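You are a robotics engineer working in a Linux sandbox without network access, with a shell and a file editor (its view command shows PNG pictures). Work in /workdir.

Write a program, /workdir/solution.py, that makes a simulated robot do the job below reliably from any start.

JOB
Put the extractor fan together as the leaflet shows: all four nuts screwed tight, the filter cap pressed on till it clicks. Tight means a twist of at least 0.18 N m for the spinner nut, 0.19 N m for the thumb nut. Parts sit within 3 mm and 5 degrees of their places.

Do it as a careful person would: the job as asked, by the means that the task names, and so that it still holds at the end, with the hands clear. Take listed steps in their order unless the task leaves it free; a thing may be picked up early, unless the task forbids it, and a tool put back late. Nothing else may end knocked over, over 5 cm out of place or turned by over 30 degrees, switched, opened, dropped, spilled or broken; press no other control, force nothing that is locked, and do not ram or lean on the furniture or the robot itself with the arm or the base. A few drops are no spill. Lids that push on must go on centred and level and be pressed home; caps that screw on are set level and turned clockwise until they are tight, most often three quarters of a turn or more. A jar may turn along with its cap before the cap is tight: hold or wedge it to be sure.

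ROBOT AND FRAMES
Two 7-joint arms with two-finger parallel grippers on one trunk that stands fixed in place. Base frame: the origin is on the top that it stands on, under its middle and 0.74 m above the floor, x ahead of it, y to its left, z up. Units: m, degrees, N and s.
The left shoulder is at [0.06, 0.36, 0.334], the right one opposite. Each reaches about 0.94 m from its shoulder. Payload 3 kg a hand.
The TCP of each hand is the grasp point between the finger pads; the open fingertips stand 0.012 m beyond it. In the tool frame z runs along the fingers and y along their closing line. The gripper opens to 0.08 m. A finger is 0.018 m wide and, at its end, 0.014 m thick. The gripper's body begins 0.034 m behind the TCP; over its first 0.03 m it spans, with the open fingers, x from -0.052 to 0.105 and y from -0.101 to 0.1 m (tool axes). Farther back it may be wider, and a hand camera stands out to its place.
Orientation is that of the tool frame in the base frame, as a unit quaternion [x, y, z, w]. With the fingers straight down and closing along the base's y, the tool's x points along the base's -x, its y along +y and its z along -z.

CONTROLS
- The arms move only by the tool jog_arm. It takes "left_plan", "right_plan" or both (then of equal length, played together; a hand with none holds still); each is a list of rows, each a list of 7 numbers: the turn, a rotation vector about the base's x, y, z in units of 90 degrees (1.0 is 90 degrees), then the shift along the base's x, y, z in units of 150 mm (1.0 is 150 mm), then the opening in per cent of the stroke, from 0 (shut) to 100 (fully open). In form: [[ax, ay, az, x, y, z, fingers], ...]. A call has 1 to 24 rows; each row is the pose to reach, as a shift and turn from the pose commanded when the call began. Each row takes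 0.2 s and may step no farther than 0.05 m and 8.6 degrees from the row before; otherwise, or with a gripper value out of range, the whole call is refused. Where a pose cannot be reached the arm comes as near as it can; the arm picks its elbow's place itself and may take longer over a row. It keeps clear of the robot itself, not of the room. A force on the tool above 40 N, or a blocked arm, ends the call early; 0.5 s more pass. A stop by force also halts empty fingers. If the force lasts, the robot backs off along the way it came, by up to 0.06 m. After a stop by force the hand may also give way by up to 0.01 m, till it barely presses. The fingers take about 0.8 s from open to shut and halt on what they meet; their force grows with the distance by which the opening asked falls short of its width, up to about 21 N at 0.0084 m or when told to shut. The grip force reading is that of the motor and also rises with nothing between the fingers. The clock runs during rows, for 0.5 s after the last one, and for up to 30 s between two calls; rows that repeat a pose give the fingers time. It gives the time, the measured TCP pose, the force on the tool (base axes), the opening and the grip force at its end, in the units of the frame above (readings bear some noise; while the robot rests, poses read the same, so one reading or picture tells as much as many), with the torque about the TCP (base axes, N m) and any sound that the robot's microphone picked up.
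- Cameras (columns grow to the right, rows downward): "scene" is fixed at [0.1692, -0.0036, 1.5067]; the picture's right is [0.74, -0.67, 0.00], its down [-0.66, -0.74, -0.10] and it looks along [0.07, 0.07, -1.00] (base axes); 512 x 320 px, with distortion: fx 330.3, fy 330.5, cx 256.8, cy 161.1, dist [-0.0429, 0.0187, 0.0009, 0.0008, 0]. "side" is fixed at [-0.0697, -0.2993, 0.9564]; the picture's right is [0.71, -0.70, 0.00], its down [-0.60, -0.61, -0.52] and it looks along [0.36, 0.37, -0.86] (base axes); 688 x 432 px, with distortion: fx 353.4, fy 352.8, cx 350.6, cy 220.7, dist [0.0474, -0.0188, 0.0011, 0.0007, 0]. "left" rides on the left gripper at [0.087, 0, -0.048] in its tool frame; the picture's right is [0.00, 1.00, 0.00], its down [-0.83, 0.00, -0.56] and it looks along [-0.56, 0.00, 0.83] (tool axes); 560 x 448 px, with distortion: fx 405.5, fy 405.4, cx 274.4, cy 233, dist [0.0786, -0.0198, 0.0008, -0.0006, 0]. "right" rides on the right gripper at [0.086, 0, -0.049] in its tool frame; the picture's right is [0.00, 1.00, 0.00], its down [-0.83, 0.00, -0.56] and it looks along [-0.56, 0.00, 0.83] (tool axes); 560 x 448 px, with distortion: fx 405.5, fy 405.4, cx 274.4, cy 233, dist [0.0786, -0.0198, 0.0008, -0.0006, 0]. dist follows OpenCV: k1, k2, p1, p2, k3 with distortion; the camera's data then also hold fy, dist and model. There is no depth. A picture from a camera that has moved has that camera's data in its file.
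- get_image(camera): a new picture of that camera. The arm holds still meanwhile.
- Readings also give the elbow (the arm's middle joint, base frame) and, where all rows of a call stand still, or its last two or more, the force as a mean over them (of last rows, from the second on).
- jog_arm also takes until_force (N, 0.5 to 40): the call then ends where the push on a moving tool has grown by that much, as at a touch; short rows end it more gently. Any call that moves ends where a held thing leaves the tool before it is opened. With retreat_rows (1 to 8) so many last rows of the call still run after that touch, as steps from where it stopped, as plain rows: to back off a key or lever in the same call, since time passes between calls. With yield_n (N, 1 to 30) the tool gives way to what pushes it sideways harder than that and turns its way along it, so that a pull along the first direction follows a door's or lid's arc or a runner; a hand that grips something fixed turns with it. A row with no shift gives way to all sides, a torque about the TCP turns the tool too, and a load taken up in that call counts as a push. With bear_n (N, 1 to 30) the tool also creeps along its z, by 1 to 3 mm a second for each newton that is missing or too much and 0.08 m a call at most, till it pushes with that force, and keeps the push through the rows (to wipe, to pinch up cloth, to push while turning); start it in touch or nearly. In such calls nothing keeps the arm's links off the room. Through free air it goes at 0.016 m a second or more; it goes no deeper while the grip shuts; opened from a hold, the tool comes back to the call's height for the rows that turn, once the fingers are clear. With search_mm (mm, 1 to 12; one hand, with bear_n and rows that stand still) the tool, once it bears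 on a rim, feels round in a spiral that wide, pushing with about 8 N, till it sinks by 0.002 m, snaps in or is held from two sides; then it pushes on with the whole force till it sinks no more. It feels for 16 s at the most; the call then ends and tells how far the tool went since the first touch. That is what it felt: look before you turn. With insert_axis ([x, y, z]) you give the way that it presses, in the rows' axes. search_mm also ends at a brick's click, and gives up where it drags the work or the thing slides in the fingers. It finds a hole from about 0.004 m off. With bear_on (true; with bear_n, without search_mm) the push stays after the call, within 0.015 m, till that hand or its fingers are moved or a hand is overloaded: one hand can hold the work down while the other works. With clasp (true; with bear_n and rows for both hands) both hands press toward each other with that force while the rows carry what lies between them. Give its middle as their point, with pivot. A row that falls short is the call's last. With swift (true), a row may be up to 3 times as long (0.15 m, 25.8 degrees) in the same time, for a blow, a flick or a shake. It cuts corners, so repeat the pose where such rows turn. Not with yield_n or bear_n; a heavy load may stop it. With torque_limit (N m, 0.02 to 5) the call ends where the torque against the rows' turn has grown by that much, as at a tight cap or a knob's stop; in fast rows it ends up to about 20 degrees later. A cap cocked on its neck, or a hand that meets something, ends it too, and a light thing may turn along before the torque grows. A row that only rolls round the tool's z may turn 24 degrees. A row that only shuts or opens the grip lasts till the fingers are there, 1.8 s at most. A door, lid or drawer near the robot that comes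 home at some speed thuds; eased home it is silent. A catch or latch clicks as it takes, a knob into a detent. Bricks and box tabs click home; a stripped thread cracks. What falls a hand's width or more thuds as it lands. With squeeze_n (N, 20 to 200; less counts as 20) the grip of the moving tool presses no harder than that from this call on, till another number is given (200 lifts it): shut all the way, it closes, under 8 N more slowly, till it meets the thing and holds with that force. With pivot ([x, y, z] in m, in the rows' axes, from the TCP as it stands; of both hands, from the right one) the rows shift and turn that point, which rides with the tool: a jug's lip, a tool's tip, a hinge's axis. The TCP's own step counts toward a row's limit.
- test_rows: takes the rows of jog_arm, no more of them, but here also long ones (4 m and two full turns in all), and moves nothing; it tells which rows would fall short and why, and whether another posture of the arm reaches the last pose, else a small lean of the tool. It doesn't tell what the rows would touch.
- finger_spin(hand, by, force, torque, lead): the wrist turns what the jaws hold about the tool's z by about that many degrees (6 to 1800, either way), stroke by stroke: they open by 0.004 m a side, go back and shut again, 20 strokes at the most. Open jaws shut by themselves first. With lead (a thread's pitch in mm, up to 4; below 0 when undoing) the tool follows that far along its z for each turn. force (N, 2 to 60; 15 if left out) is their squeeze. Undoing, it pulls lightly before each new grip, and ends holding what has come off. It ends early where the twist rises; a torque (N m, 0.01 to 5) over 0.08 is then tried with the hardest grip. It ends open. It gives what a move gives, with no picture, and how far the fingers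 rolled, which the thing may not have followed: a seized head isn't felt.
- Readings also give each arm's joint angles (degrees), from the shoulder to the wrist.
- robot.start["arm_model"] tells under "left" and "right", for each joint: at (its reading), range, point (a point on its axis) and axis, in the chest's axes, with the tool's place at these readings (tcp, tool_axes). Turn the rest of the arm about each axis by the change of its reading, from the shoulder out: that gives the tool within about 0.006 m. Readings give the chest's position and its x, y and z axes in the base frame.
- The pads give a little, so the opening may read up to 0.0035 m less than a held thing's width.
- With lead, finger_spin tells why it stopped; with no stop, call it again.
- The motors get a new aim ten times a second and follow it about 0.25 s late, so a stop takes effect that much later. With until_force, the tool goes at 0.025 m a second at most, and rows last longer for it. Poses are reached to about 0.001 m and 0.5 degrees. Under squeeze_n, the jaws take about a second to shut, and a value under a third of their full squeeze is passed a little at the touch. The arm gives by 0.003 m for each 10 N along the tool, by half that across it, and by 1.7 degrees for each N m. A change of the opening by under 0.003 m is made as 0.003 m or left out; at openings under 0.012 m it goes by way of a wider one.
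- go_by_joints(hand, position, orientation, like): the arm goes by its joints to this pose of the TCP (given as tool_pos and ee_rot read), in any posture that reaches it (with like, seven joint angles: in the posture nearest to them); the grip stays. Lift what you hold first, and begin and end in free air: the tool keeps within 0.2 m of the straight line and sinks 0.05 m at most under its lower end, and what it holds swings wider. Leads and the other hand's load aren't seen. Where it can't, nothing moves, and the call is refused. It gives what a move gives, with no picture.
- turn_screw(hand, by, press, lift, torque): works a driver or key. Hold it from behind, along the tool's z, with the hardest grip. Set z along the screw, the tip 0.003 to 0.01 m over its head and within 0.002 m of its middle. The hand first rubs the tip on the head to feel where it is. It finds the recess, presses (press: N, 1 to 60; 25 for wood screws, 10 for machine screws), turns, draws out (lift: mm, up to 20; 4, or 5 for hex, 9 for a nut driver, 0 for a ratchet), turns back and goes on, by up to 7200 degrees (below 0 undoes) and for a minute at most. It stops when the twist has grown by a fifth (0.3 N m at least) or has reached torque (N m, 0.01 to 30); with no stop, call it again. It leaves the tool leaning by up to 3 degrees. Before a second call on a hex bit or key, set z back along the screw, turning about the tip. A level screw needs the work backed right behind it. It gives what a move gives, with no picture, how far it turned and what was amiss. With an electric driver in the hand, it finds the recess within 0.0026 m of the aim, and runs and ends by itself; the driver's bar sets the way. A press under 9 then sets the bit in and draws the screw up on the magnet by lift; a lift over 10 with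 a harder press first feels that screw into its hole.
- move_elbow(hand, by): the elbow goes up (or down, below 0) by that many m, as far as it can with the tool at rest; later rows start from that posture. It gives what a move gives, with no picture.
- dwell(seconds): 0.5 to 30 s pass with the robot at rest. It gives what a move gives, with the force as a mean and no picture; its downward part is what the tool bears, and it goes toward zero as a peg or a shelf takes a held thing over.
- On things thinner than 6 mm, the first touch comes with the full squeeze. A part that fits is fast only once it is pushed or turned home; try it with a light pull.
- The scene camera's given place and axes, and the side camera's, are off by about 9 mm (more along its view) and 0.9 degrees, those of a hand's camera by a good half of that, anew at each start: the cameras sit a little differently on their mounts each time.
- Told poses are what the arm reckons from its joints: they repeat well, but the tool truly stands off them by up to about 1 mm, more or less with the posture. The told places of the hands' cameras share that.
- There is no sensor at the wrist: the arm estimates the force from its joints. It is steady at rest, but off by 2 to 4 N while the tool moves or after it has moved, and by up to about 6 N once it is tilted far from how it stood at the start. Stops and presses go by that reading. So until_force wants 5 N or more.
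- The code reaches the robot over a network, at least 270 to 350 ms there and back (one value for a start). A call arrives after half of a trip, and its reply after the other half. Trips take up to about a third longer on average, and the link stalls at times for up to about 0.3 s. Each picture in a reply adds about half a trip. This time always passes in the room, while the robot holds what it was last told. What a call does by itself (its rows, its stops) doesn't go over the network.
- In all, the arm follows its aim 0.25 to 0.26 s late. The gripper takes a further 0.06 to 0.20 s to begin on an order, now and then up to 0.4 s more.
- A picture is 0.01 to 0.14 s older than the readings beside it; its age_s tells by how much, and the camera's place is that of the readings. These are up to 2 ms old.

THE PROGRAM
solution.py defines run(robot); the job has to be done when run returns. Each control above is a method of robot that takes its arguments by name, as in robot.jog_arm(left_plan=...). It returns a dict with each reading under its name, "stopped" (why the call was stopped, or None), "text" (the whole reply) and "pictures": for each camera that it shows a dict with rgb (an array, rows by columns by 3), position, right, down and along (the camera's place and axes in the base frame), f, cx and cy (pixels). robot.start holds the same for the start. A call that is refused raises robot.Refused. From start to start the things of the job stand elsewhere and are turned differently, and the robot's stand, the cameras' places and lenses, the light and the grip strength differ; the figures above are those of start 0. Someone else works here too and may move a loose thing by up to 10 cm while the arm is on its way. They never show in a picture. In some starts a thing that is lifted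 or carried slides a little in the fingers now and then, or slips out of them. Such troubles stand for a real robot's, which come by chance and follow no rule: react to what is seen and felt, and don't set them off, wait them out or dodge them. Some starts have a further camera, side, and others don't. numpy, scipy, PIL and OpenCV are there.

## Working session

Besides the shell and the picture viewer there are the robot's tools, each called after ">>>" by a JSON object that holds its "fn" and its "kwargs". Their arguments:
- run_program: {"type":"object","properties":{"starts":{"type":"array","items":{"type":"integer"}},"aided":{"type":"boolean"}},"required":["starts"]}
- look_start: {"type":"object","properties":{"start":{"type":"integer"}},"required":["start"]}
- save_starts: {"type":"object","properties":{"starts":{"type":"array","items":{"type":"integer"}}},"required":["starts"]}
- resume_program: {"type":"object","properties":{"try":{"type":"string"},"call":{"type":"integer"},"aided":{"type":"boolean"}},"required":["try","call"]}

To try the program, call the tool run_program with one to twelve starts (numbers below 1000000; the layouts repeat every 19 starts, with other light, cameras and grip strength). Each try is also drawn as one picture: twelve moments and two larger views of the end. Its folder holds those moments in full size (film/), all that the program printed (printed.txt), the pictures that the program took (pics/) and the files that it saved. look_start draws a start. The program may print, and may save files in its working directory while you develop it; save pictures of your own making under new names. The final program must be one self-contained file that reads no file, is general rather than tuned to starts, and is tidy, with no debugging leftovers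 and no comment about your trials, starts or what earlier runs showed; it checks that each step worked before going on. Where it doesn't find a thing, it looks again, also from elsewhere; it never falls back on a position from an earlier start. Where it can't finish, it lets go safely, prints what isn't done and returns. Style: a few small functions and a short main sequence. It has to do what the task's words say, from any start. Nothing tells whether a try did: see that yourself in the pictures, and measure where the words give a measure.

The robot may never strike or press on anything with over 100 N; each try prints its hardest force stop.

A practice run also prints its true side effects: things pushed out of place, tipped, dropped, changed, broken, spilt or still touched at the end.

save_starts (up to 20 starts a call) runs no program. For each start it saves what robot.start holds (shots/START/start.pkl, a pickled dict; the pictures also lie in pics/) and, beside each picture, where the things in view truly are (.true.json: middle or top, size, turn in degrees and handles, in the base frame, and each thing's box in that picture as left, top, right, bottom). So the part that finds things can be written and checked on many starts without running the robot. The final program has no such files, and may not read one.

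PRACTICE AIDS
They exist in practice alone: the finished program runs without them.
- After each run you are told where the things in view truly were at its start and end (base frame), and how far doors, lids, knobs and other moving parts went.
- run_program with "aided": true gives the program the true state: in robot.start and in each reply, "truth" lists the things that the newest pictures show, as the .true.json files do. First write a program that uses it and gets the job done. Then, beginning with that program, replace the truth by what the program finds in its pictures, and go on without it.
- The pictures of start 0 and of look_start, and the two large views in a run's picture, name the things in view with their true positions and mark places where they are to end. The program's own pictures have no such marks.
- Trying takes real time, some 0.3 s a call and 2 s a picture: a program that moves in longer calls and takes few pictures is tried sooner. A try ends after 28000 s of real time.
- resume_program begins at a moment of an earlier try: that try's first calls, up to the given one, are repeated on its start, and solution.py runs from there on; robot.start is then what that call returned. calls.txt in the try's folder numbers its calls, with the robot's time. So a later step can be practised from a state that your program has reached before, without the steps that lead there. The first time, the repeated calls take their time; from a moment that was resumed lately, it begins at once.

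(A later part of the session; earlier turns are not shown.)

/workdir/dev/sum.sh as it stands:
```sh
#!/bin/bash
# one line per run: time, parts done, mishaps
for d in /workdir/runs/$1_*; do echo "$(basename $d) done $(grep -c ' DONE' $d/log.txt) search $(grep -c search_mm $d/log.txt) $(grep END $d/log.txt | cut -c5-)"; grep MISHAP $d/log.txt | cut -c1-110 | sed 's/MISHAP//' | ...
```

>>> {"fn": "run_program", "kwargs": {"starts": [46,49,50,51,52,53,54,55,56,57,59,60], "aided": true}}

```text
start 46: the program ran to its end; ended at 651 s after 316 calls; force stops 0; side effects: none; picture: runs/021_start46/film.png
truly, at the start (base frame, m): fan housing middle [0.361, 0.308, 0.042], turned -94.0 degrees; impeller middle [0.147, 0.095, 0.013], turned -174.0 degrees; rubber sleeve middle [0.461, 0.621, 0.01], turned -90.0 degrees; rubber sleeve middle [0.505, 0.644, 0.01], turned 45.0 degrees; rubber sleeve middle [0.421, 0.451, 0.01], turned -17.0 degrees; fan grille middle [0.11, 0.639, 0.015], turned 151.0 degrees; grease filter middle [0.188, -0.116, 0.009], turned 99.0 degrees; spinner nut middle [0.181, 0.28, 0.01], turned 48.0 degrees; thumb nut middle [0.342, 0.02, 0.008], turned 91.0 degrees; thumb nut middle [0.345, 0.144, 0.008], turned -113.0 degrees; thumb nut middle [0.467, 0.045, 0.008], turned -109.0 degrees; filter cap middle [0.384, 0.637, 0.009], turned -97.0 degrees; leaflet middle [0.614, 0.246, 0.133], turned -90.0 degrees
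truly, at the end (base frame, m): fan housing middle [0.391, -0.1, 0.042], turned -115.0 degrees; impeller middle [0.39, -0.099, 0.049], turned 107.0 degrees; rubber sleeve middle [0.461, 0.621, 0.01], turned -90.0 degrees; rubber sleeve middle [0.505, 0.644, 0.01], turned 45.0 degrees; rubber sleeve middle [0.421, 0.451, 0.01], turned -17.0 degrees; fan grille middle [0.11, 0.639, 0.015], turned 151.0 degrees; grease filter middle [0.188, -0.116, 0.009], turned 99.0 degrees; spinner nut middle [0.181, 0.28, 0.01], turned 48.0 degrees; thumb nut middle [0.328, 0.056, 0.008], turned 90.0 degrees; thumb nut middle [0.345, 0.144, 0.008], turned -113.0 degrees; thumb nut middle [0.467, 0.045, 0.008], turned -109.0 degrees; filter cap middle [0.384, 0.637, 0.009], turned -97.0 degrees; amber soap bottle middle [0.36, -0.45, 0.052], turned -94.0 degrees; leaflet middle [0.624, -0.345, 0.133], turned -90.0 degrees
Mishap: the spinner nut is not where it was
Mishap: the spinner nut is not where it was
Mishap: the spinner nut is not where it was
Mishap: the spinner nut is not where it was
Mishap: the spinner nut is not where it was
Mishap: the spinner nut is not where it was
Giving up. Not done: spinner nut, sleeve, sleeve, sleeve, grille, thumb nut, thumb nut, thumb nut, filter, cap

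start 49: the program ran to its end; ended at 1581 s after 436 calls; force stops 0; side effects: none; picture: runs/021_start49/film.png
truly, at the start (base frame, m): fan housing middle [0.321, 0.29, 0.042], turned 98.0 degrees; impeller middle [0.245, 0.084, 0.013], turned 176.0 degrees; rubber sleeve middle [0.361, 0.706, 0.01], turned 79.0 degrees; rubber sleeve middle [0.426, 0.584, 0.01], turned -19.0 degrees; rubber sleeve middle [0.394, 0.751, 0.01], turned -92.0 degrees; fan grille middle [0.265, 0.555, 0.015], turned 105.0 degrees; grease filter middle [0.344, -0.133, 0.009], turned -93.0 degrees; spinner nut middle [0.101, 0.079, 0.01], turned 27.0 degrees; thumb nut middle [0.498, -0.004, 0.008], turned -93.0 degrees; thumb nut middle [0.463, 0.097, 0.008], turned 134.0 degrees; thumb nut middle [0.586, -0.003, 0.008], turned 31.0 degrees; filter cap middle [0.542, 0.689, 0.009], turned -127.0 degrees; leaflet middle [0.618, 0.351, 0.133], turned -88.0 degrees
truly, at the end (base frame, m): fan housing middle [0.315, 0.006, 0.042], turned 77.0 degrees; impeller middle [0.313, 0.007, 0.049], turned 145.0 degrees; rubber sleeve middle [0.229, 0.026, 0.056], turned -35.0 degrees; rubber sleeve middle [0.34, -0.078, 0.056], turned -99.0 degrees; rubber sleeve middle [0.375, 0.071, 0.056], turned 175.0 degrees; fan grille middle [0.32, 0.012, 0.081], turned -43.0 degrees; grease filter middle [0.314, 0.005, 0.079], turned -83.0 degrees; spinner nut middle [0.315, 0.006, 0.072], turned -103.0 degrees; thumb nut middle [0.229, 0.026, 0.079], turned -23.0 degrees; thumb nut middle [0.34, -0.078, 0.079], turned 144.0 degrees; thumb nut middle [0.375, 0.07, 0.079], turned 2.0 degrees; filter cap middle [0.314, 0.005, 0.097], turned 163.0 degrees; amber soap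 bottle middle [0.36, -0.45, 0.052], turned -94.0 degrees; leaflet middle [0.624, -0.345, 0.133], turned -90.0 degrees
Mishap: the fan is not where it was
The fan is put together.

start 50: the program ran to its end; ended at 1562 s after 482 calls; force stops 1, the hardest at 40 N; side effects: none; picture: runs/021_start50/film.png
truly, at the start (base frame, m): fan housing middle [0.293, 0.339, 0.042], turned -93.0 degrees; impeller middle [0.123, 0.117, 0.013], turned -176.0 degrees; rubber sleeve middle [0.473, 0.319, 0.01], turned -54.0 degrees; rubber sleeve middle [0.299, 0.186, 0.01], turned -3.0 degrees; rubber sleeve middle [0.447, 0.513, 0.01], turned 104.0 degrees; fan grille middle [0.226, 0.615, 0.015], turned 53.0 degrees; grease filter middle [0.181, -0.096, 0.009], turned 20.0 degrees; spinner nut middle [0.46, -0.106, 0.01], turned -14.0 degrees; thumb nut middle [0.421, 0.175, 0.008], turned 164.0 degrees; thumb nut middle [0.286, 0.076, 0.008], turned 169.0 degrees; thumb nut middle [0.472, 0.021, 0.008], turned 172.0 degrees; filter cap middle [0.456, 0.635, 0.009], turned -116.0 degrees; leaflet middle [0.618, 0.169, 0.133], turned -90.0 degrees
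truly, at the end (base frame, m): fan housing middle [0.406, -0.125, 0.042], turned -133.0 degrees; impeller middle [0.407, -0.124, 0.049], turned 53.0 degrees; rubber sleeve middle [0.322, -0.151, 0.056], turned -158.0 degrees; rubber sleeve middle [0.47, -0.185, 0.056], turned -5.0 degrees; rubber sleeve middle [0.426, -0.04, 0.056], turned 41.0 degrees; fan grille middle [0.408, -0.117, 0.081], turned -13.0 degrees; grease filter middle [0.181, -0.096, 0.009], turned 20.0 degrees; spinner nut middle [0.406, -0.125, 0.072], turned -79.0 degrees; thumb nut middle [0.322, -0.151, 0.079], turned 115.0 degrees; thumb nut middle [0.471, -0.185, 0.079], turned 146.0 degrees; thumb nut middle [0.472, 0.021, 0.008], turned 172.0 degrees; filter cap middle [0.456, 0.635, 0.009], turned -116.0 degrees; leaflet middle [0.624, -0.445, 0.133], turned -90.0 degrees
Mishap: the spinner nut is not where it was
Mishap: the spinner nut does not get tight
Mishap: the thumb nut does not get tight
Mishap: no thumb nut is in sight and in reach
Mishap: no thumb nut is in sight and in reach
Mishap: no thumb nut is in sight and in reach
Mishap: no thumb nut is in sight and in reach
Mishap: no thumb nut is in sight and in reach
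Mishap: no thumb nut is in sight and in reach
Giving up. Not done: thumb nut, filter, cap

start 51: the program ran to its end; ended at 1764 s after 521 calls; force stops 0; side effects: none; picture: runs/021_start51/film.png
truly, at the start (base frame, m): fan housing middle [0.262, 0.315, 0.042], turned -20.0 degrees; impeller middle [0.173, 0.05, 0.013], turned 131.0 degrees; rubber sleeve middle [0.409, 0.537, 0.01], turned -71.0 degrees; rubber sleeve middle [0.497, 0.195, 0.01], turned -25.0 degrees; rubber sleeve middle [0.37, 0.647, 0.01], turned 178.0 degrees; fan grille middle [0.148, 0.595, 0.015], turned 46.0 degrees; grease filter middle [0.149, -0.226, 0.009], turned -91.0 degrees; spinner nut middle [0.467, -0.132, 0.01], turned 127.0 degrees; thumb nut middle [0.433, 0.209, 0.008], turned -84.0 degrees; thumb nut middle [0.458, -0.039, 0.008], turned 20.0 degrees; thumb nut middle [0.449, 0.131, 0.008], turned 78.0 degrees; filter cap middle [0.459, 0.317, 0.009], turned -67.0 degrees; leaflet middle [0.626, 0.187, 0.133], turned -91.0 degrees
truly, at the end (base frame, m): fan housing middle [0.34, -0.005, 0.042], turned -43.0 degrees; impeller middle [0.339, -0.003, 0.049], turned 124.0 degrees; rubber sleeve middle [0.255, 0.016, 0.056], turned -173.0 degrees; rubber sleeve middle [0.366, -0.088, 0.056], turned -128.0 degrees; rubber sleeve middle [0.4, 0.059, 0.056], turned 81.0 degrees; fan grille middle [0.347, 0.003, 0.081], turned -44.0 degrees; grease filter middle [0.341, -0.005, 0.079], turned -82.0 degrees; spinner nut middle [0.34, -0.005, 0.072], turned 72.0 degrees; thumb nut middle [0.4, 0.059, 0.079], turned -92.0 degrees; thumb nut middle [0.365, -0.089, 0.079], turned 38.0 degrees; thumb nut middle [0.254, 0.016, 0.079],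 turned 73.0 degrees; filter cap middle [0.34, -0.004, 0.097], turned -146.0 degrees; leaflet middle [0.624, -0.445, 0.133], turned -90.0 degrees
Mishap: the spinner nut does not get tight
Mishap: the grille is not where it was
Mishap: the thumb nut does not get tight
Mishap: the thumb nut does not get tight
The fan is put together.

start 52: the program ran to its end; ended at 1717 s after 522 calls; force stops 0; side effects: none; picture: runs/021_start52/film.png
truly, at the start (base frame, m): fan housing middle [0.258, 0.191, 0.042], turned 95.0 degrees; impeller middle [0.205, -0.031, 0.013], turned -14.0 degrees; rubber sleeve middle [0.472, 0.258, 0.01], turned 68.0 degrees; rubber sleeve middle [0.477, 0.333, 0.01], turned 156.0 degrees; rubber sleeve middle [0.479, 0.654, 0.01], turned -81.0 degrees; fan grille middle [0.263, 0.483, 0.015], turned 107.0 degrees; grease filter middle [0.344, -0.23, 0.009], turned 178.0 degrees; spinner nut middle [0.405, 0.111, 0.01], turned -106.0 degrees; thumb nut middle [0.379, 0.034, 0.008], turned -103.0 degrees; thumb nut middle [0.228, -0.235, 0.008], turned -8.0 degrees; thumb nut middle [0.367, -0.099, 0.008], turned -71.0 degrees; filter cap middle [0.456, 0.57, 0.009], turned -58.0 degrees; leaflet middle [0.624, 0.247, 0.133], turned -89.0 degrees; leaflet middle [0.624, -0.445, 0.133], turned -90.0 degrees; pot brush middle [0.335, -0.355, 0.041], turned -180.0 degrees
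truly, at the end (base frame, m): fan housing middle [0.378, 0.06, 0.042], turned 77.0 degrees; impeller middle [0.38, 0.059, 0.049], turned -12.0 degrees; rubber sleeve middle [0.404, -0.024, 0.056], turned -21.0 degrees; rubber sleeve middle [0.293, 0.08, 0.056], turned 98.0 degrees; rubber sleeve middle [0.438, 0.125, 0.056], turned -141.0 degrees; fan grille middle [0.369, 0.063, 0.081], turned 77.0 degrees; grease filter middle [0.354, -0.201, 0.009], turned 176.0 degrees; spinner nut middle [0.378, 0.06, 0.072], turned 144.0 degrees; thumb nut middle [0.292, 0.08, 0.079], turned -110.0 degrees; thumb nut middle [0.438, 0.124, 0.079], turned 40.0 degrees; thumb nut middle [0.404, -0.024, 0.079], turned -62.0 degrees; filter cap middle [0.378, 0.061, 0.097], turned -123.0 degrees; leaflet middle [0.624, -0.445, 0.133], turned -90.0 degrees
Mishap: the thumb nut slipped out of the fingers
Mishap: the thumb nut does not get tight
Mishap: the thumb nut does not get tight
Mishap: the left arm did not get through: stopped in row 9 (left hand): the held thing left the tool; the commanded pose is now the measured one
Mishap: the filter slipped out of the fingers
Mishap: the fan is not where it was
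The fan is put together.

start 53: the program ran to its end; ended at 1481 s after 447 calls; force stops 0; side effects: none; picture: runs/021_start53/film.png
truly, at the start (base frame, m): fan housing middle [0.261, 0.353, 0.042], turned 90.0 degrees; impeller middle [0.253, 0.154, 0.013], turned 79.0 degrees; rubber sleeve middle [0.392, 0.248, 0.01], turned -161.0 degrees; rubber sleeve middle [0.298, 0.535, 0.01], turned 146.0 degrees; rubber sleeve middle [0.395, 0.635, 0.01], turned 27.0 degrees; fan grille middle [0.163, 0.627, 0.015], turned 11.0 degrees; grease filter middle [0.24, -0.065, 0.009], turned -178.0 degrees; spinner nut middle [0.444, 0.145, 0.01], turned -145.0 degrees; thumb nut middle [0.379, 0.028, 0.008], turned 122.0 degrees; thumb nut middle [0.456, 0.037, 0.008], turned 111.0 degrees; thumb nut middle [0.371, 0.088, 0.008], turned 115.0 degrees; filter cap middle [0.514, 0.707, 0.009], turned -127.0 degrees; leaflet middle [0.624, -0.345, 0.133], turned -90.0 degrees; leaflet middle [0.595, 0.279, 0.133], turned -90.0 degrees; amber soap bottle middle [0.36, -0.45, 0.052], turned -94.0 degrees; pump collar middle [0.355, -0.365, 0.015], turned 180.0 degrees
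truly, at the end (base frame, m): fan housing middle [0.38, -0.1, 0.042], turned 145.0 degrees; impeller middle [0.381, -0.098, 0.049], turned 76.0 degrees; rubber sleeve middle [0.467, -0.108, 0.056], turned -152.0 degrees; rubber sleeve middle [0.329, -0.171, 0.056], turned 71.0 degrees; rubber sleeve middle [0.343, -0.02, 0.056], turned -59.0 degrees; fan grille middle [0.389, -0.1, 0.081], turned -95.0 degrees; grease filter middle [0.379, -0.099, 0.079], turned -157.0 degrees; spinner nut middle [0.38, -0.1, 0.072], turned -64.0 degrees; thumb nut middle [0.329, -0.171, 0.079], turned 53.0 degrees; thumb nut middle [0.468, -0.107, 0.079], turned 147.0 degrees; thumb nut middle [0.343, -0.02, 0.079], turned 84.0 degrees; filter cap middle [0.38, -0.099, 0.097], turned 143.0 degrees; amber soap bottle middle [0.36, -0.45, 0.052], turned -94.0 degrees; leaflet middle [0.624, -0.345, 0.133], turned -90.0 degrees
Mishap: the filter is not where it was
Mishap: the left arm did not get through: None
The fan is put together.

start 54: the program ran to its end; ended at 878 s after 304 calls; force stops 0; side effects: none; picture: runs/021_start54/film.png
truly, at the start (base frame, m): fan housing middle [0.265, 0.311, 0.042], turned -75.0 degrees; impeller middle [0.175, 0.061, 0.013], turned 93.0 degrees; rubber sleeve middle [0.434, 0.361, 0.01], turned -66.0 degrees; rubber sleeve middle [0.426, 0.415, 0.01], turned 172.0 degrees; fan grille middle [0.209, 0.579, 0.015], turned 174.0 degrees; grease filter middle [0.238, -0.181, 0.009], turned 159.0 degrees; spinner nut middle [0.445, 0.199, 0.01], turned -177.0 degrees; thumb nut middle [0.364, 0.086, 0.008], turned -141.0 degrees; thumb nut middle [0.433, -0.225, 0.008], turned -177.0 degrees; thumb nut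 middle [0.378, -0.068, 0.008], turned -32.0 degrees; filter cap middle [0.451, 0.482, 0.009], turned -76.0 degrees; leaflet middle [0.61, 0.24, 0.133], turned -89.0 degrees
truly, at the end (base frame, m): fan housing middle [0.342, 0.003, 0.042], turned -98.0 degrees; impeller middle [0.343, 0.004, 0.049], turned 48.0 degrees; rubber sleeve middle [0.351, 0.348, 0.01], turned -64.0 degrees; rubber sleeve middle [0.426, 0.415, 0.01], turned 172.0 degrees; rubber sleeve middle [0.37, 0.626, 0.01], turned -5.0 degrees; fan grille middle [0.209, 0.579, 0.015], turned 174.0 degrees; grease filter middle [0.238, -0.181, 0.009], turned 159.0 degrees; spinner nut middle [0.342, 0.003, 0.072], turned 84.0 degrees; thumb nut middle [0.364, 0.159, 0.008], turned -131.0 degrees; thumb nut middle [0.433, -0.225, 0.008], turned -177.0 degrees; thumb nut middle [0.481, -0.114, 0.008], turned -42.0 degrees; filter cap middle [0.451, 0.482, 0.009], turned -76.0 degrees; leaflet middle [0.624, -0.445, 0.133], turned -90.0 degrees
Mishap: the spinner nut is not where it was
Mishap: the left arm did not get through: None
Mishap: the sleeve is not seen in its place
Mishap: the sleeve is not seen in its place
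Mishap: the sleeve is not seen in its place
Mishap: the sleeve is not seen in its place
Mishap: the sleeve is not seen in its place
Giving up. Not done: sleeve, sleeve, sleeve, grille, thumb nut, thumb nut, thumb nut, filter, cap

start 55: the program ran to its end; ended at 1540 s after 437 calls; force stops 1, the hardest at 40 N; side effects: none; picture: runs/021_start55/film.png
truly, at the start (base frame, m): fan housing middle [0.266, 0.453, 0.042], turned -68.0 degrees; impeller middle [0.338, 0.187, 0.013], turned 24.0 degrees; rubber sleeve middle [0.586, 0.616, 0.01], turned -84.0 degrees; rubber sleeve middle [0.43, 0.365, 0.01], turned 127.0 degrees; rubber sleeve middle [0.425, 0.431, 0.01], turned -66.0 degrees; fan grille middle [0.349, 0.727, 0.015], turned -168.0 degrees; grease filter middle [0.203, -0.043, 0.009], turned -140.0 degrees; spinner nut middle [0.468, 0.068, 0.01], turned -138.0 degrees; thumb nut middle [0.206, 0.226, 0.008], turned -171.0 degrees; thumb nut middle [0.378, -0.138, 0.008], turned -126.0 degrees; thumb nut middle [0.481, 0.0, 0.008], turned 178.0 degrees; filter cap middle [0.521, 0.596, 0.009], turned 15.0 degrees; leaflet middle [0.62, 0.296, 0.133], turned -93.0 degrees
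truly, at the end (base frame, m): fan housing middle [0.299, 0.002, 0.042], turned 179.0 degrees; impeller middle [0.302, 0.003, 0.049], turned 3.0 degrees; rubber sleeve middle [0.376, 0.045, 0.056], turned -136.0 degrees; rubber sleeve middle [0.299, -0.085, 0.056], turned 55.0 degrees; rubber sleeve middle [0.224, 0.047, 0.056], turned -136.0 degrees; fan grille middle [0.291, 0.008, 0.081], turned 59.0 degrees; grease filter middle [0.299, 0.004, 0.079], turned -158.0 degrees; spinner nut middle [0.299, 0.002, 0.072], turned -112.0 degrees; thumb nut middle [0.376, 0.045, 0.079], turned 140.0 degrees; thumb nut middle [0.298, -0.086, 0.079], turned 159.0 degrees; thumb nut middle [0.224, 0.047, 0.079], turned 160.0 degrees; filter cap middle [0.299, 0.003, 0.097], turned -65.0 degrees; amber soap bottle middle [0.36, -0.45, 0.052], turned -94.0 degrees; leaflet middle [0.624, -0.345, 0.133], turned -90.0 degrees
Mishap: the thumb nut does not get tight
Mishap: the thumb nut does not get tight
The fan is put together.

start 56: the program ran to its end; ended at 1518 s after 446 calls; force stops 0; side effects: none; picture: runs/021_start56/film.png
truly, at the start (base frame, m): fan housing middle [0.261, 0.331, 0.042], turned 20.0 degrees; impeller middle [0.224, 0.0, 0.013], turned 173.0 degrees; rubber sleeve middle [0.222, 0.147, 0.01], turned 53.0 degrees; rubber sleeve middle [0.558, 0.523, 0.01], turned 61.0 degrees; rubber sleeve middle [0.428, 0.624, 0.01], turned 169.0 degrees; fan grille middle [0.206, 0.627, 0.015], turned 52.0 degrees; grease filter middle [0.281, -0.206, 0.009], turned 110.0 degrees; spinner nut middle [0.428, -0.174, 0.01], turned -120.0 degrees; thumb nut middle [0.273, 0.118, 0.008], turned -9.0 degrees; thumb nut middle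 [0.132, 0.135, 0.008], turned -171.0 degrees; thumb nut middle [0.338, -0.01, 0.008], turned 63.0 degrees; filter cap middle [0.451, 0.445, 0.009], turned -86.0 degrees; leaflet middle [0.624, -0.445, 0.133], turned -90.0 degrees; pot brush middle [0.335, -0.355, 0.041], turned -180.0 degrees; pump collar middle [0.355, -0.465, 0.015], turned 180.0 degrees; amber soap bottle middle [0.36, -0.55, 0.052], turned -94.0 degrees
truly, at the end (base frame, m): fan housing middle [0.288, 0.002, 0.042], turned -15.0 degrees; impeller middle [0.287, 0.004, 0.049], turned 155.0 degrees; rubber sleeve middle [0.35, -0.059, 0.056], turned -20.0 degrees; rubber sleeve middle [0.204, -0.021, 0.056], turned -32.0 degrees; rubber sleeve middle [0.31, 0.088, 0.056], turned 62.0 degrees; fan grille middle [0.29, 0.011, 0.081], turned -14.0 degrees; grease filter middle [0.288, 0.001, 0.079], turned 130.0 degrees; spinner nut middle [0.288, 0.002, 0.072], turned -104.0 degrees; thumb nut middle [0.203, -0.021, 0.079], turned -45.0 degrees; thumb nut middle [0.31, 0.088, 0.079], turned -169.0 degrees; thumb nut middle [0.351, -0.059, 0.079], turned 109.0 degrees; filter cap middle [0.288, 0.002, 0.097], turned -156.0 degrees; leaflet middle [0.624, -0.445, 0.133], turned -90.0 degrees
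Mishap: the impeller is not where it was
Mishap: the spinner nut does not get tight
The fan is put together.

start 57: the program ran to its end; ended at 1540 s after 447 calls; force stops 0; side effects: none; picture: runs/021_start57/film.png
truly, at the start (base frame, m): fan housing middle [0.276, 0.308, 0.042], turned -93.0 degrees; impeller middle [0.172, 0.104, 0.013], turned -100.0 degrees; rubber sleeve middle [0.423, 0.13, 0.01], turned -8.0 degrees; rubber sleeve middle [0.463, 0.149, 0.01], turned -143.0 degrees; rubber sleeve middle [0.422, 0.716, 0.01], turned -76.0 degrees; fan grille middle [0.184, 0.523, 0.015], turned 4.0 degrees; grease filter middle [0.131, -0.151, 0.009], turned 94.0 degrees; spinner nut middle [0.467, 0.342, 0.01], turned -79.0 degrees; thumb nut middle [0.433, 0.25, 0.008], turned -68.0 degrees; thumb nut middle [0.39, -0.239, 0.008], turned 111.0 degrees; thumb nut middle [0.437, 0.0, 0.008], turned -39.0 degrees; filter cap middle [0.362, 0.524, 0.009], turned 105.0 degrees; leaflet middle [0.62, 0.237, 0.133], turned -88.0 degrees; leaflet middle [0.624, -0.445, 0.133], turned -90.0 degrees; pot brush middle [0.335, -0.355, 0.041], turned 180.0 degrees
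truly, at the end (base frame, m): fan housing middle [0.347, -0.002, 0.042], turned -119.0 degrees; impeller middle [0.345, -0.003, 0.049], turned -136.0 degrees; rubber sleeve middle [0.423, -0.044, 0.056], turned 50.0 degrees; rubber sleeve middle [0.271, -0.048, 0.056], turned 114.0 degrees; rubber sleeve middle [0.344, 0.085, 0.056], turned 102.0 degrees; fan grille middle [0.354, -0.006, 0.081], turned -119.0 degrees; grease filter middle [0.346, -0.002, 0.079], turned 85.0 degrees; spinner nut middle [0.347, -0.002, 0.072], turned 173.0 degrees; thumb nut middle [0.345, 0.086, 0.079], turned -99.0 degrees; thumb nut middle [0.271, -0.048, 0.079], turned 97.0 degrees; thumb nut middle [0.424, -0.045, 0.079], turned 31.0 degrees; filter cap middle [0.346, -0.002, 0.097], turned 25.0 degrees; leaflet middle [0.624, -0.445, 0.133], turned -90.0 degrees
Mishap: no sleeve is in sight and in reach
Mishap: the sleeve is not seen in its place
Mishap: the thumb nut does not get tight
The fan is put together.

start 59: the program ran to its end; ended at 1410 s after 403 calls; force stops 0; side effects: none; picture: runs/021_start59/film.png
truly, at the start (base frame, m): fan housing middle [0.27, 0.273, 0.042], turned -179.0 degrees; impeller middle [0.135, 0.026, 0.013], turned 179.0 degrees; rubber sleeve middle [0.355, 0.579, 0.01], turned 139.0 degrees; rubber sleeve middle [0.497, 0.381, 0.01], turned -120.0 degrees; rubber sleeve middle [0.449, 0.368, 0.01], turned 90.0 degrees; fan grille middle [0.121, 0.539, 0.015], turned -60.0 degrees; grease filter middle [0.292, -0.198, 0.009], turned 145.0 degrees; spinner nut middle [0.429, 0.192, 0.01], turned 179.0 degrees; thumb nut middle [0.322, 0.133, 0.008], turned 111.0 degrees; thumb nut middle [0.538, -0.179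, 0.008], turned -3.0 degrees; thumb nut middle [0.407, 0.143, 0.008], turned -174.0 degrees; filter cap middle [0.319, 0.432, 0.009], turned -7.0 degrees; leaflet middle [0.627, 0.24, 0.133], turned -89.0 degrees
truly, at the end (base frame, m): fan housing middle [0.358, -0.02, 0.042], turned 155.0 degrees; impeller middle [0.358, -0.018, 0.049], turned 121.0 degrees; rubber sleeve middle [0.308, 0.052, 0.056], turned 39.0 degrees; rubber sleeve middle [0.321, -0.1, 0.056], turned 129.0 degrees; rubber sleeve middle [0.446, -0.012, 0.056], turned -2.0 degrees; fan grille middle [0.354, -0.028, 0.081], turned 155.0 degrees; grease filter middle [0.359, -0.02, 0.079], turned 115.0 degrees; spinner nut middle [0.358, -0.02, 0.072], turned -178.0 degrees; thumb nut middle [0.446, -0.012, 0.079], turned 91.0 degrees; thumb nut middle [0.308, 0.052, 0.079], turned -45.0 degrees; thumb nut middle [0.321, -0.1, 0.079], turned 144.0 degrees; filter cap middle [0.358, -0.02, 0.097], turned -96.0 degrees; leaflet middle [0.624, -0.445, 0.133], turned -90.0 degrees
Mishap: the thumb nut does not get tight
The fan is put together.

start 60: the program ran to its end; ended at 1654 s after 509 calls; force stops 1, the hardest at 40 N; side effects: none; picture: runs/021_start60/film.png
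truly, at the start (base frame, m): fan housing middle [0.267, 0.223, 0.042], turned -7.0 degrees; impeller middle [0.172, -0.131, 0.013], turned 67.0 degrees; rubber sleeve middle [0.446, 0.345, 0.01], turned 144.0 degrees; rubber sleeve middle [0.441, 0.149, 0.01], turned 81.0 degrees; rubber sleeve middle [0.426, 0.408, 0.01], turned 92.0 degrees; fan grille middle [0.271, 0.485, 0.015], turned 41.0 degrees; grease filter middle [0.491, -0.239, 0.009], turned 90.0 degrees; spinner nut middle [0.444, 0.206, 0.01], turned 126.0 degrees; thumb nut middle [0.15, 0.043, 0.008], turned 61.0 degrees; thumb nut middle [0.353, -0.169, 0.008], turned -96.0 degrees; thumb nut middle [0.303, 0.029, 0.008], turned 180.0 degrees; filter cap middle [0.501, 0.469, 0.009], turned 89.0 degrees; leaflet middle [0.614, 0.069, 0.133], turned -94.0 degrees
truly, at the end (base frame, m): fan housing middle [0.323, 0.013, 0.042], turned -31.0 degrees; impeller middle [0.323, 0.015, 0.049], turned 61.0 degrees; rubber sleeve middle [0.234, 0.015, 0.056], turned 71.0 degrees; rubber sleeve middle [0.364, -0.064, 0.056], turned 121.0 degrees; rubber sleeve middle [0.368, 0.088, 0.056], turned 43.0 degrees; fan grille middle [0.327, 0.021, 0.081], turned -31.0 degrees; grease filter middle [0.322, 0.013, 0.079], turned 100.0 degrees; spinner nut middle [0.323, 0.013, 0.072], turned 51.0 degrees; thumb nut middle [0.235, 0.015, 0.079], turned -9.0 degrees; thumb nut middle [0.365, -0.064, 0.079], turned -101.0 degrees; thumb nut middle [0.369, 0.088, 0.079], turned -159.0 degrees; filter cap middle [0.322, 0.013, 0.097], turned -6.0 degrees
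Mishap: the housing slipped out of the fingers
Mishap: the thumb nut does not get tight
Mishap: the thumb nut slipped out of the fingers
Mishap: the cap slipped out of the fingers
The fan is put together.
```

```bash
cd /workdir; bash dev/sum.sh 021
```

```text
021_start46 done 1 search 0   651.0 END real 1063 cpu 168
 115  239.9  the spinner nut is not where it was
 315  644.8  too many mishaps in one step
021_start49 done 11 search 5  1581.0 END real 3308 cpu 286
 245  634.7  the fan is not where it was
021_start50 done 8 search 0  1562.1 END real 2610 cpu 248
  58  155.8  the spinner nut is not where it was
 158  511.8  the spinner nut does not get tight
 330 1151.0  the thumb nut does not get tight
 364 1240.2  no thumb nut is in sight and in reach
 481 1553.4  too many mishaps in one step
021_start51 done 11 search 4  1763.3 END real 3300 cpu 251
 129  422.5  the spinner nut does not get tight
 244  664.4  the grille is not where it was
 319 1053.2  the thumb nut does not get tight
021_start52 done 11 search 2  1716.7 END real 3310 cpu 217
  65  165.7  the thumb nut slipped out of the fingers
 314 1074.4  the thumb nut does not get tight
 425 1501.5  the left arm did not get through: stopped in row 9 (left hand): the held thing left the too
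 426 1502.8  the filter slipped out of the fingers
 465 1587.6  the fan is not where it was
021_start53 done 11 search 6  1480.7 END real 3072 cpu 162
  59  151.7  the filter is not where it was
 202  557.6  the left arm did not get through: None
021_start54 done 2 search 0   877.8 END real 1384 cpu 218
 120  256.6  the spinner nut is not where it was
 186  536.6  the left arm did not get through: None
 210  600.4  the sleeve is not seen in its place
 303  870.2  too many mishaps in one step
021_start55 done 11 search 4  1540.1 END real 3220 cpu 132
 258  822.4  the thumb nut does not get tight
021_start56 done 11 search 5  1517.8 END real 2849 cpu 144
  73  180.4  the impeller is not where it was
 184  548.8  the spinner nut does not get tight
021_start57 done 11 search 2  1539.9 END real 3169 cpu 183
 172  485.0  no sleeve is in sight and in reach
 197  553.8  the sleeve is not seen in its place
 334 1146.7  the thumb nut does not get tight
021_start59 done 11 search 3  1409.7 END real 2752 cpu 113
 304 1202.1  the thumb nut does not get tight
021_start60 done 11 search 2  1654.3 END real 3271 cpu 195
  83  201.6  the housing slipped out of the fingers
 320 1086.6  the thumb nut does not get tight
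 368 1204.5  the thumb nut slipped out of the fingers
 458 1553.2  the cap slipped out of the fingers
```

```bash
cd /workdir; cat > dev/L.sh <<'EOF'
#!/bin/bash
awk -v a=$2 -v b=$3 '$1>=a && $1<=b' /workdir/runs/$1/log.txt | sed 's/  */ /g; s/the force on the tool changed by as much as was asked/touch/; s/stopped in row//; s/jog_ //' | { [ "$5" = q ] && cat || sed 's/q \[[^]]*\]//'; } | cut -c1-${4:-200}; echo
EOF
chmod +x dev/L.sh; for s in 50 51 55 59 60; do echo == $s; grep -E " fing |INSPECT.*nut" runs/021_start$s/log.txt | sed "s/  */ /g; s/'lead.*22}//; s/q \[[^]]*\]//; s/the twist at the wrist rose to the torque asked for/TORQUE/; s/fingers rolled://" | cut -c1-200; done
```

```text
== 50
 148 345.9 INSPECT spinner nut 4.8 0.31 err [-0.7 -0.6] dz 6.0 tilt 0
 153 415.5 l fing {'by': 1700,  [ 0.413 -0.1293 0.0806] w 0.0424 F [1.9, 1.2, 0.5]  [' 941.0', 'strokes: 7']
 154 478.1 l fing {'by': 800,  [ 0.4123 -0.1275 0.0791] w 0.0432 F [1.4, -0.1, 0.4]  [' 800.0', 'strokes: 6']
 155 507.1 l fing {'by': 300,  [ 0.4123 -0.1265 0.0788] w 0.0421 F [0.4, -0.8, 1.5]  [' 300.0', 'strokes: 4']
 183 573.5 INSPECT spinner nut 0.4 0.36 err [-0.4 0.7] dz -0.0 tilt 0
 188 598.0 r fing {'by': 1700,  [ 0.4124 -0.1268 0.0796] w 0.0427 F [0.4, -1.3, -0.7]  [' 160.0', 'strokes: 3', 'stopped: TORQUE']
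 191 600.8 INSPECT spinner nut -1.3 0.46 err [-0.8 0.6] dz -0.0 tilt 0
 291 780.9 INSPECT thumb nut 4.5 0.33 err [-1.8 -1. ] dz 6.0 tilt 0
 296 855.9 l fing {'by': 1700,  [ 0.4761 -0.1846 0.0894] w 0.0398 F [3.2, 0.5, 0.4]  [' 1110.0', 'strokes: 7']
 297 918.3 l fing {'by': 800,  [ 0.4761 -0.1848 0.0882] w 0.0388 F [2.8, 0.7, -0.2]  [' 800.0', 'strokes: 6']
 298 946.0 l fing {'by': 300,  [ 0.4776 -0.1849 0.0876] w 0.0388 F [1.1, 0.8, -0.3]  [' 232.0', 'strokes: 4', 'stopped: TORQUE']
 302 950.6 INSPECT thumb nut -1.0 0.38 err [-1.2 0.1] dz -0.0 tilt 0
 320 980.0 INSPECT thumb nut 4.1 0.35 err [-0.4 -1.3] dz 6.0 tilt 0
 325 1054.5 l fing {'by': 1700,  [ 0.3252 -0.1557 0.0862] w 0.0395 F [2.5, -0.1, 0.8]  [' 1120.0', 'strokes: 7']
 326 1116.7 l fing {'by': 800,  [ 0.3232 -0.1523 0.0849] w 0.0404 F [1.9, 0.9, 1.4]  [' 800.0', 'strokes: 6']
 327 1146.2 l fing {'by': 300,  [ 0.3224 -0.1511 0.0854] w 0.0402 F [2.7, -0.2, 0.0]  [' 300.0', 'strokes: 4']
 356 1213.4 INSPECT thumb nut -0.8 0.34 err [-1.1 -1.3] dz -0.0 tilt 0
 361 1237.5 l fing {'by': 1700,  [ 0.3232 -0.1523 0.086 ] w 0.0389 F [1.1, 0.4, 1.0]  [' 32.0', 'strokes: 2', 'stopped: TORQUE']
 364 1240.2 INSPECT thumb nut -0.9 0.32 err [-0.4 -0.5] dz -0.0 tilt 0
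 388 1304.1 INSPECT thumb nut None 0.06 err [-47.1 -60.9] dz -71.0 tilt 0
 411 1364.8 INSPECT thumb nut None 0.07 err [-46.7 -61.1] dz -71.0 tilt 0
 435 1429.0 INSPECT thumb nut None 0.06 err [-46.7 -60.8] dz -71.0 tilt 0
 458 1491.7 INSPECT thumb nut None 0.05 err [-47.1 -61.2] dz -71.0 tilt 0
 481 1553.4 INSPECT thumb nut None 0.05 err [-47.1 -60.8] dz -71.0 tilt 0
== 51
 120 258.1 INSPECT spinner nut 4.7 0.44 err [ 0.1 -0.9] dz 6.0 tilt 0
 125 328.3 r fing {'by': 1700,  [ 0.3511 -0.0081 0.0803] w 0.0416 F [1.2, -0.1, 1.6]  [' 951.0', 'strokes: 7']
 126 390.5 r fing {'by': 800,  [ 0.3504 -0.0091 0.0785] w 0.0416 F [1.7, 0.1, 0.3]  [' 800.0', 'strokes: 6']
 127 419.6 r fing {'by': 300,  [ 0.3497 -0.0094 0.0772] w 0.0416 F [0.9, 1.5, 2.0]  [' 300.0', 'strokes: 4']
 153 485.6 INSPECT spinner nut 1.0 0.43 err [0.5 0. ] dz -0.0 tilt 0
 158 510.5 l fing {'by': 1700,  [ 0.3501 -0.01 0.0803] w 0.0428 F [0.1, 2.8, -0.6]  [' 154.0', 'strokes: 3', 'stopped: TORQUE']
 162 516.0 INSPECT spinner nut -0.2 0.34 err [0.4 0.8] dz -0.0 tilt 0
 309 885.3 INSPECT thumb nut 3.6 0.46 err [0.2 1.2] dz 6.0 tilt 0
 314 958.5 r fing {'by': 1700,  [ 0.3823 -0.0911 0.085 ] w 0.0404 F [0.7, 1.1, -0.5]  [' 1090.0', 'strokes: 7']
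 315 1019.0 r fing {'by': 800,  [ 0.3809 -0.0918 0.0828] w 0.0392 F [0.2, 0.1, 1.8]  [' 800.0', 'strokes: 6']
 316 1048.1 r fing {'by': 300,  [ 0.3806 -0.0914 0.0831] w 0.04 F [1.4, -0.3, 0.2]  [' 300.0', 'strokes: 4']
 343 1112.0 INSPECT thumb nut 0.7 0.42 err [0.2 0.3] dz -0.0 tilt 0
 348 1137.9 l fing {'by': 1700,  [ 0.3809 -0.0936 0.0867] w 0.0396 F [-1.0, 3.9, -2.4]  [' 47.0', 'strokes: 2', 'stopped: TORQUE']
 351 1140.8 INSPECT thumb nut 0.6 0.46 err [0.1 0.2] dz -0.0 tilt 0
 370 1171.7 INSPECT thumb nut 6.9 0.52 err [0.3 0.3] dz 6.0 tilt 0
 375 1243.4 l fing {'by': 1700,  [0.2612 0.0015 0.0878] w 0.0396 F [-0.4, 4.3, -1.6]  [' 1090.0', 'strokes: 7']
 376 1303.2 l fing {'by': 800,  [0.26 0.0068 0.0874] w 0.0404 F [-1.2, 3.5, -2.8]  [' 800.0', 'strokes: 6']
 377 1322.4 l fing {'by': 300,  [0.2602 0.0131 0.0882] w 0.0392 F [-0.4, 2.1, -1.2]  [' 300.0', 'strokes: 3']
 404 1392.0 INSPECT thumb nut -0.8 0.3 err [1.2 0.3] dz -0.0 tilt 0
 409 1418.2 r fing {'by': 1700,  [0.2593 0.0132 0.0864] w 0.0396 F [0.3, 0.7, 0.1]  [' 41.0', 'strokes: 2', 'stopped: TORQUE']
 413 1422.9 INSPECT thumb nut 0.0 0.43 err [ 0.6 -0.1] dz -0.0 tilt 0
 433 1456.7 INSPECT thumb nut 5.5 0.47 err [ 0.1 -0.2] dz 6.0 tilt 0
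 438 1529.1 r fing {'by': 1700,  [0.406 0.0599 0.0875] w 0.0396 F [0.2, 0.3, 0.2]  [' 1120.0', 'strokes: 7']
 439 1589.2 r fing {'by': 800,  [0.4067 0.0596 0.0846] w 0.04 F [-0.1, 1.3, 2.8]  [' 800.0', 'strokes: 6']
 440 1615.9 r fing {'by': 300,  [0.4074 0.0587 0.0843] w 0.0388 F [1.1, 0.6, 0.4]  [' 232.0', 'strokes: 4', 'stopped: TORQUE']
 443 1618.6 INSPECT thumb nut -1.3 0.5 err [-0.1 -0.6] dz -0.0 tilt 0
== 55
 134 293.6 INSPECT spinner nut 4.7 0.49 err [1.3 0.5] dz 6.0 tilt 0
 139 367.4 r fing {'by': 1700,  [0.2999 0.003 0.0798] w 0.0416 F [0.4, -0.3, -1.5]  [' 1130.0', 'strokes: 7']
 140 428.8 r fing {'by': 800,  [0.3001 0.0019 0.0765] w 0.0416 F [-0.4, -0.2, -1.2]  [' 800.0', 'strokes: 6']
 141 455.8 r fing {'by': 300,  [0.2987 0.0018 0.0755] w 0.0416 F [1.0, -0.5, -2.0]  [' 232.0', 'strokes: 4', 'stopped: TORQUE']
 144 458.8 INSPECT spinner nut -0.8 0.46 err [ 0.7 -0. ] dz -0.0 tilt 0
 248 652.6 INSPECT thumb nut 4.1 0.44 err [1. 2.3] dz 6.0 tilt 0
 253 726.1 r fing {'by': 1700,  [ 0.3028 -0.0873 0.0853] w 0.0398 F [1.1, 1.3, -2.4]  [' 1080.0', 'strokes: 7']
 254 773.9 r fing {'by': 800,  [ 0.3021 -0.0877 0.0834] w 0.0247 F [-0.2, -1.7, -1.7]  ['stopped: the force on the tool passed its limit at 40 N (the readings are from after the stop)', ' 594.0', 'str
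 255 817.8 r fing {'by': 300,  [ 0.3007 -0.0875 0.0835] w 0.0387 F [-0.5, -1.4, -1.5]  [' 300.0', 'strokes: 7']
 283 882.7 INSPECT thumb nut 1.6 0.59 err [0.7 1.4] dz 1.0 tilt 0
 288 948.5 l fing {'by': 1700,  [ 0.2998 -0.0876 0.0883] w 0.0387 F [-0.4, -1.8, 0.3]  [' 392.0', 'strokes: 8', 'stopped: TORQUE']
 292 953.5 INSPECT thumb nut 0.3 0.27 err [-0.2 1.9] dz -0.0 tilt 0
 310 980.4 INSPECT thumb nut 6.3 0.39 err [0.2 0.1] dz 6.0 tilt 0
 315 1053.0 l fing {'by': 1700,  [0.222 0.0439 0.0888] w 0.039 F [-0.9, -0.6, -0.3]  [' 1080.0', 'strokes: 7']
 316 1113.5 l fing {'by': 800,  [0.2216 0.0441 0.087 ] w 0.039 F [-0.7, -0.2, 0.4]  [' 800.0', 'strokes: 6']
 317 1141.5 l fing {'by': 300,  [0.2216 0.044 0.0864] w 0.0387 F [-0.4, -0.3, 0.6]  [' 300.0', 'strokes: 4']
 344 1204.0 INSPECT thumb nut -0.4 0.47 err [1.1 1.8] dz -0.0 tilt 0
 349 1238.8 r fing {'by': 1700,  [0.222 0.0458 0.0854] w 0.0387 F [1.6, -0.3, -2.3]  [' 89.0', 'strokes: 4', 'stopped: TORQUE']
 353 1243.6 INSPECT thumb nut -0.5 0.42 err [0.1 0.2] dz -0.0 tilt 0
 374 1280.2 INSPECT thumb nut 4.1 0.38 err [-0.7 1.5] dz 6.0 tilt 0
 379 1353.5 r fing {'by': 1700,  [0.3753 0.0452 0.0871] w 0.0398 F [0.4, -1.1, -2.2]  [' 1120.0', 'strokes: 7']
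 380 1414.0 r fing {'by': 800,  [0.3749 0.045 0.085 ] w 0.039 F [1.3, -0.5, -1.0]  [' 800.0', 'strokes: 6']
 381 1441.0 r fing {'by': 300,  [0.3757 0.0442 0.0841] w 0.039 F [0.7, -1.0, -2.3]  [' 232.0', 'strokes: 4', 'stopped: TORQUE']
 384 1443.5 INSPECT thumb nut 0.2 0.54 err [0.8 0.9] dz -0.0 tilt 0
== 59
 106 235.4 INSPECT spinner nut 4.6 0.3 err [-0.7 0.5] dz 6.0 tilt 0
 111 311.9 r fing {'by': 1700,  [ 0.3671 -0.025 0.0791] w 0.0424 F [-1.1, 1.4, -0.1]  [' 1130.0', 'strokes: 7']
 112 374.7 r fing {'by': 800,  [ 0.3651 -0.0256 0.0763] w 0.0424 F [-0.4, 0.8, -0.4]  [' 800.0', 'strokes: 6']
 113 403.0 r fing {'by': 300,  [ 0.3656 -0.0264 0.0754] w 0.0429 F [0.8, 0.7, 0.3]  [' 233.0', 'strokes: 4', 'stopped: TORQUE']
 116 405.9 INSPECT spinner nut -0.8 0.47 err [-0.7 0.5] dz -0.0 tilt 0
 234 616.4 INSPECT thumb nut 5.7 0.49 err [ 0. -1.] dz 6.0 tilt 0
 239 690.4 l fing {'by': 1700,  [ 0.4515 -0.013 0.088 ] w 0.039 F [-1.2, -1.9, 0.2]  [' 1120.0', 'strokes: 7']
 240 752.4 l fing {'by': 800,  [ 0.4515 -0.012 0.0853] w 0.039 F [-1.2, -0.6, -0.1]  [' 800.0', 'strokes: 6']
 241 787.8 l fing {'by': 300,  [ 0.4528 -0.0111 0.0847] w 0.0387 F [0.0, -0.6, -0.3]  [' 232.0', 'strokes: 5', 'stopped: TORQUE']
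 245 792.9 INSPECT thumb nut -1.2 0.36 err [-0.5 -0.6] dz -0.0 tilt 0
 265 827.8 INSPECT thumb nut 6.6 0.51 err [ 0.4 -1.1] dz 6.0 tilt 0
 270 902.6 l fing {'by': 1700,  [ 0.3292 -0.1063 0.088 ] w 0.0393 F [0.4, -0.4, -0.5]  [' 1120.0', 'strokes: 7']
 271 964.5 l fing {'by': 800,  [ 0.3261 -0.106 0.0852] w 0.0398 F [-0.2, -0.9, -0.6]  [' 800.0', 'strokes: 6']
 272 1003.7 l fing {'by': 300,  [ 0.3244 -0.1056 0.0844] w 0.039 F [-1.3, -0.7, 0.2]  [' 288.0', 'strokes: 6', 'stopped: TORQUE']
 276 1008.8 INSPECT thumb nut -0.4 0.44 err [-0.1 0.2] dz -0.0 tilt 0
 294 1039.5 INSPECT thumb nut 5.5 0.43 err [ 0.7 -2.2] dz 6.0 tilt 0
 299 1112.6 l fing {'by': 1700,  [0.3089 0.0458 0.088 ] w 0.0395 F [-1.2, -1.6, -1.1]  [' 1080.0', 'strokes: 7']
 300 1174.8 l fing {'by': 800,  [0.3063 0.0485 0.0862] w 0.0398 F [-0.1, -0.6, -0.2]  [' 800.0', 'strokes: 6']
 301 1194.8 l fing {'by': 300,  [0.3082 0.0515 0.0859] w 0.039 F [-1.0, -1.4, -0.8]  [' 300.0', 'strokes: 3']
 328 1265.1 INSPECT thumb nut 0.2 0.36 err [-1.3 0.5] dz -0.0 tilt 0
 333 1290.2 r fing {'by': 1700,  [0.3083 0.0525 0.0866] w 0.039 F [1.7, 1.2, -0.7]  [' 42.0', 'strokes: 2', 'stopped: TORQUE']
 337 1295.0 INSPECT thumb nut 0.2 0.48 err [-1.2 0.5] dz -0.0 tilt 0
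== 60
 157 353.4 INSPECT spinner nut 5.3 0.32 err [-0.6 0.7] dz 6.0 tilt 0
 162 426.7 l fing {'by': 1700,  [0.3334 0.001 0.0818] w 0.0418 F [0.5, 0.6, 0.2]  [' 1130.0', 'strokes: 7']
 163 489.1 l fing {'by': 800,  [0.3313 0.0056 0.0799] w 0.0418 F [0.7, -0.7, 0.0]  [' 800.0', 'strokes: 6']
 164 516.6 l fing {'by': 300,  [0.3319 0.0069 0.0798] w 0.0418 F [0.4, 0.3, -0.4]  [' 232.0', 'strokes: 4', 'stopped: TORQUE']
 168 522.4 INSPECT spinner nut -0.8 0.49 err [-0.5 -0.4] dz -0.0 tilt 0
 278 706.1 INSPECT thumb nut 5.3 0.36 err [-0.9 2.1] dz 6.0 tilt 0
 283 783.7 r fing {'by': 1700,  [ 0.3706 -0.0722 0.0881] w 0.0397 F [-0.9, 0.0, -2.9]  [' 1130.0', 'strokes: 7']
 284 847.3 r fing {'by': 800,  [ 0.3706 -0.0734 0.0869] w 0.0406 F [1.1, 0.0, -2.3]  [' 800.0', 'strokes: 6']
 285 875.4 r fing {'by': 300,  [ 0.37 -0.0737 0.0866] w 0.04 F [-0.7, 1.4, 0.3]  [' 232.0', 'strokes: 4', 'stopped: TORQUE']
 289 880.0 INSPECT thumb nut -0.1 0.59 err [-0.6 1.5] dz -0.0 tilt 0
 310 922.8 INSPECT thumb nut 4.3 0.46 err [ 0.4 -1.5] dz 6.0 tilt 0
 315 996.6 l fing {'by': 1700,  [0.2379 0.0056 0.0865] w 0.0394 F [0.6, -0.5, -0.8]  [' 1090.0', 'strokes: 7']
 316 1058.6 l fing {'by': 800,  [0.2368 0.0092 0.0866] w 0.04 F [-0.9, 0.6, -0.3]  [' 800.0', 'strokes: 6']
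 317 1078.6 l fing {'by': 300,  [0.2365 0.0131 0.0882] w 0.0389 F [-0.3, 0.3, -0.6]  [' 300.0', 'strokes: 3']
 344 1147.9 INSPECT thumb nut -0.2 0.48 err [-0.1 1. ] dz -0.0 tilt 0
 349 1172.4 r fing {'by': 1700,  [0.236 0.0119 0.0861] w 0.0389 F [-0.9, 1.4, -1.7]  [' 42.0', 'strokes: 2', 'stopped: TORQUE']
 353 1177.0 INSPECT thumb nut -0.7 0.44 err [-1. 0.9] dz -0.0 tilt 0
 392 1262.2 INSPECT thumb nut None 0.04 err [134.5 70. ] dz -0.0 tilt 0
 414 1307.8 INSPECT thumb nut 5.2 0.39 err [-1.3 -1.2] dz 6.0 tilt 0
 419 1382.6 l fing {'by': 1700,  [0.3691 0.0837 0.0885] w 0.0389 F [-0.8, 0.4, 0.2]  [' 1130.0', 'strokes: 7']
 420 1445.0 l fing {'by': 800,  [0.3678 0.0865 0.0861] w 0.0389 F [0.7, -0.9, 0.9]  [' 800.0', 'strokes: 6']
 421 1490.1 l fing {'by': 300,  [0.3685 0.0876 0.0853] w 0.0386 F [0.1, 0.2, 1.3]  [' 272.0', 'strokes: 6', 'stopped: TORQUE']
 425 1495.2 INSPECT thumb nut -1.6 0.35 err [-1.1 -1.5] dz -0.0 tilt 0
```

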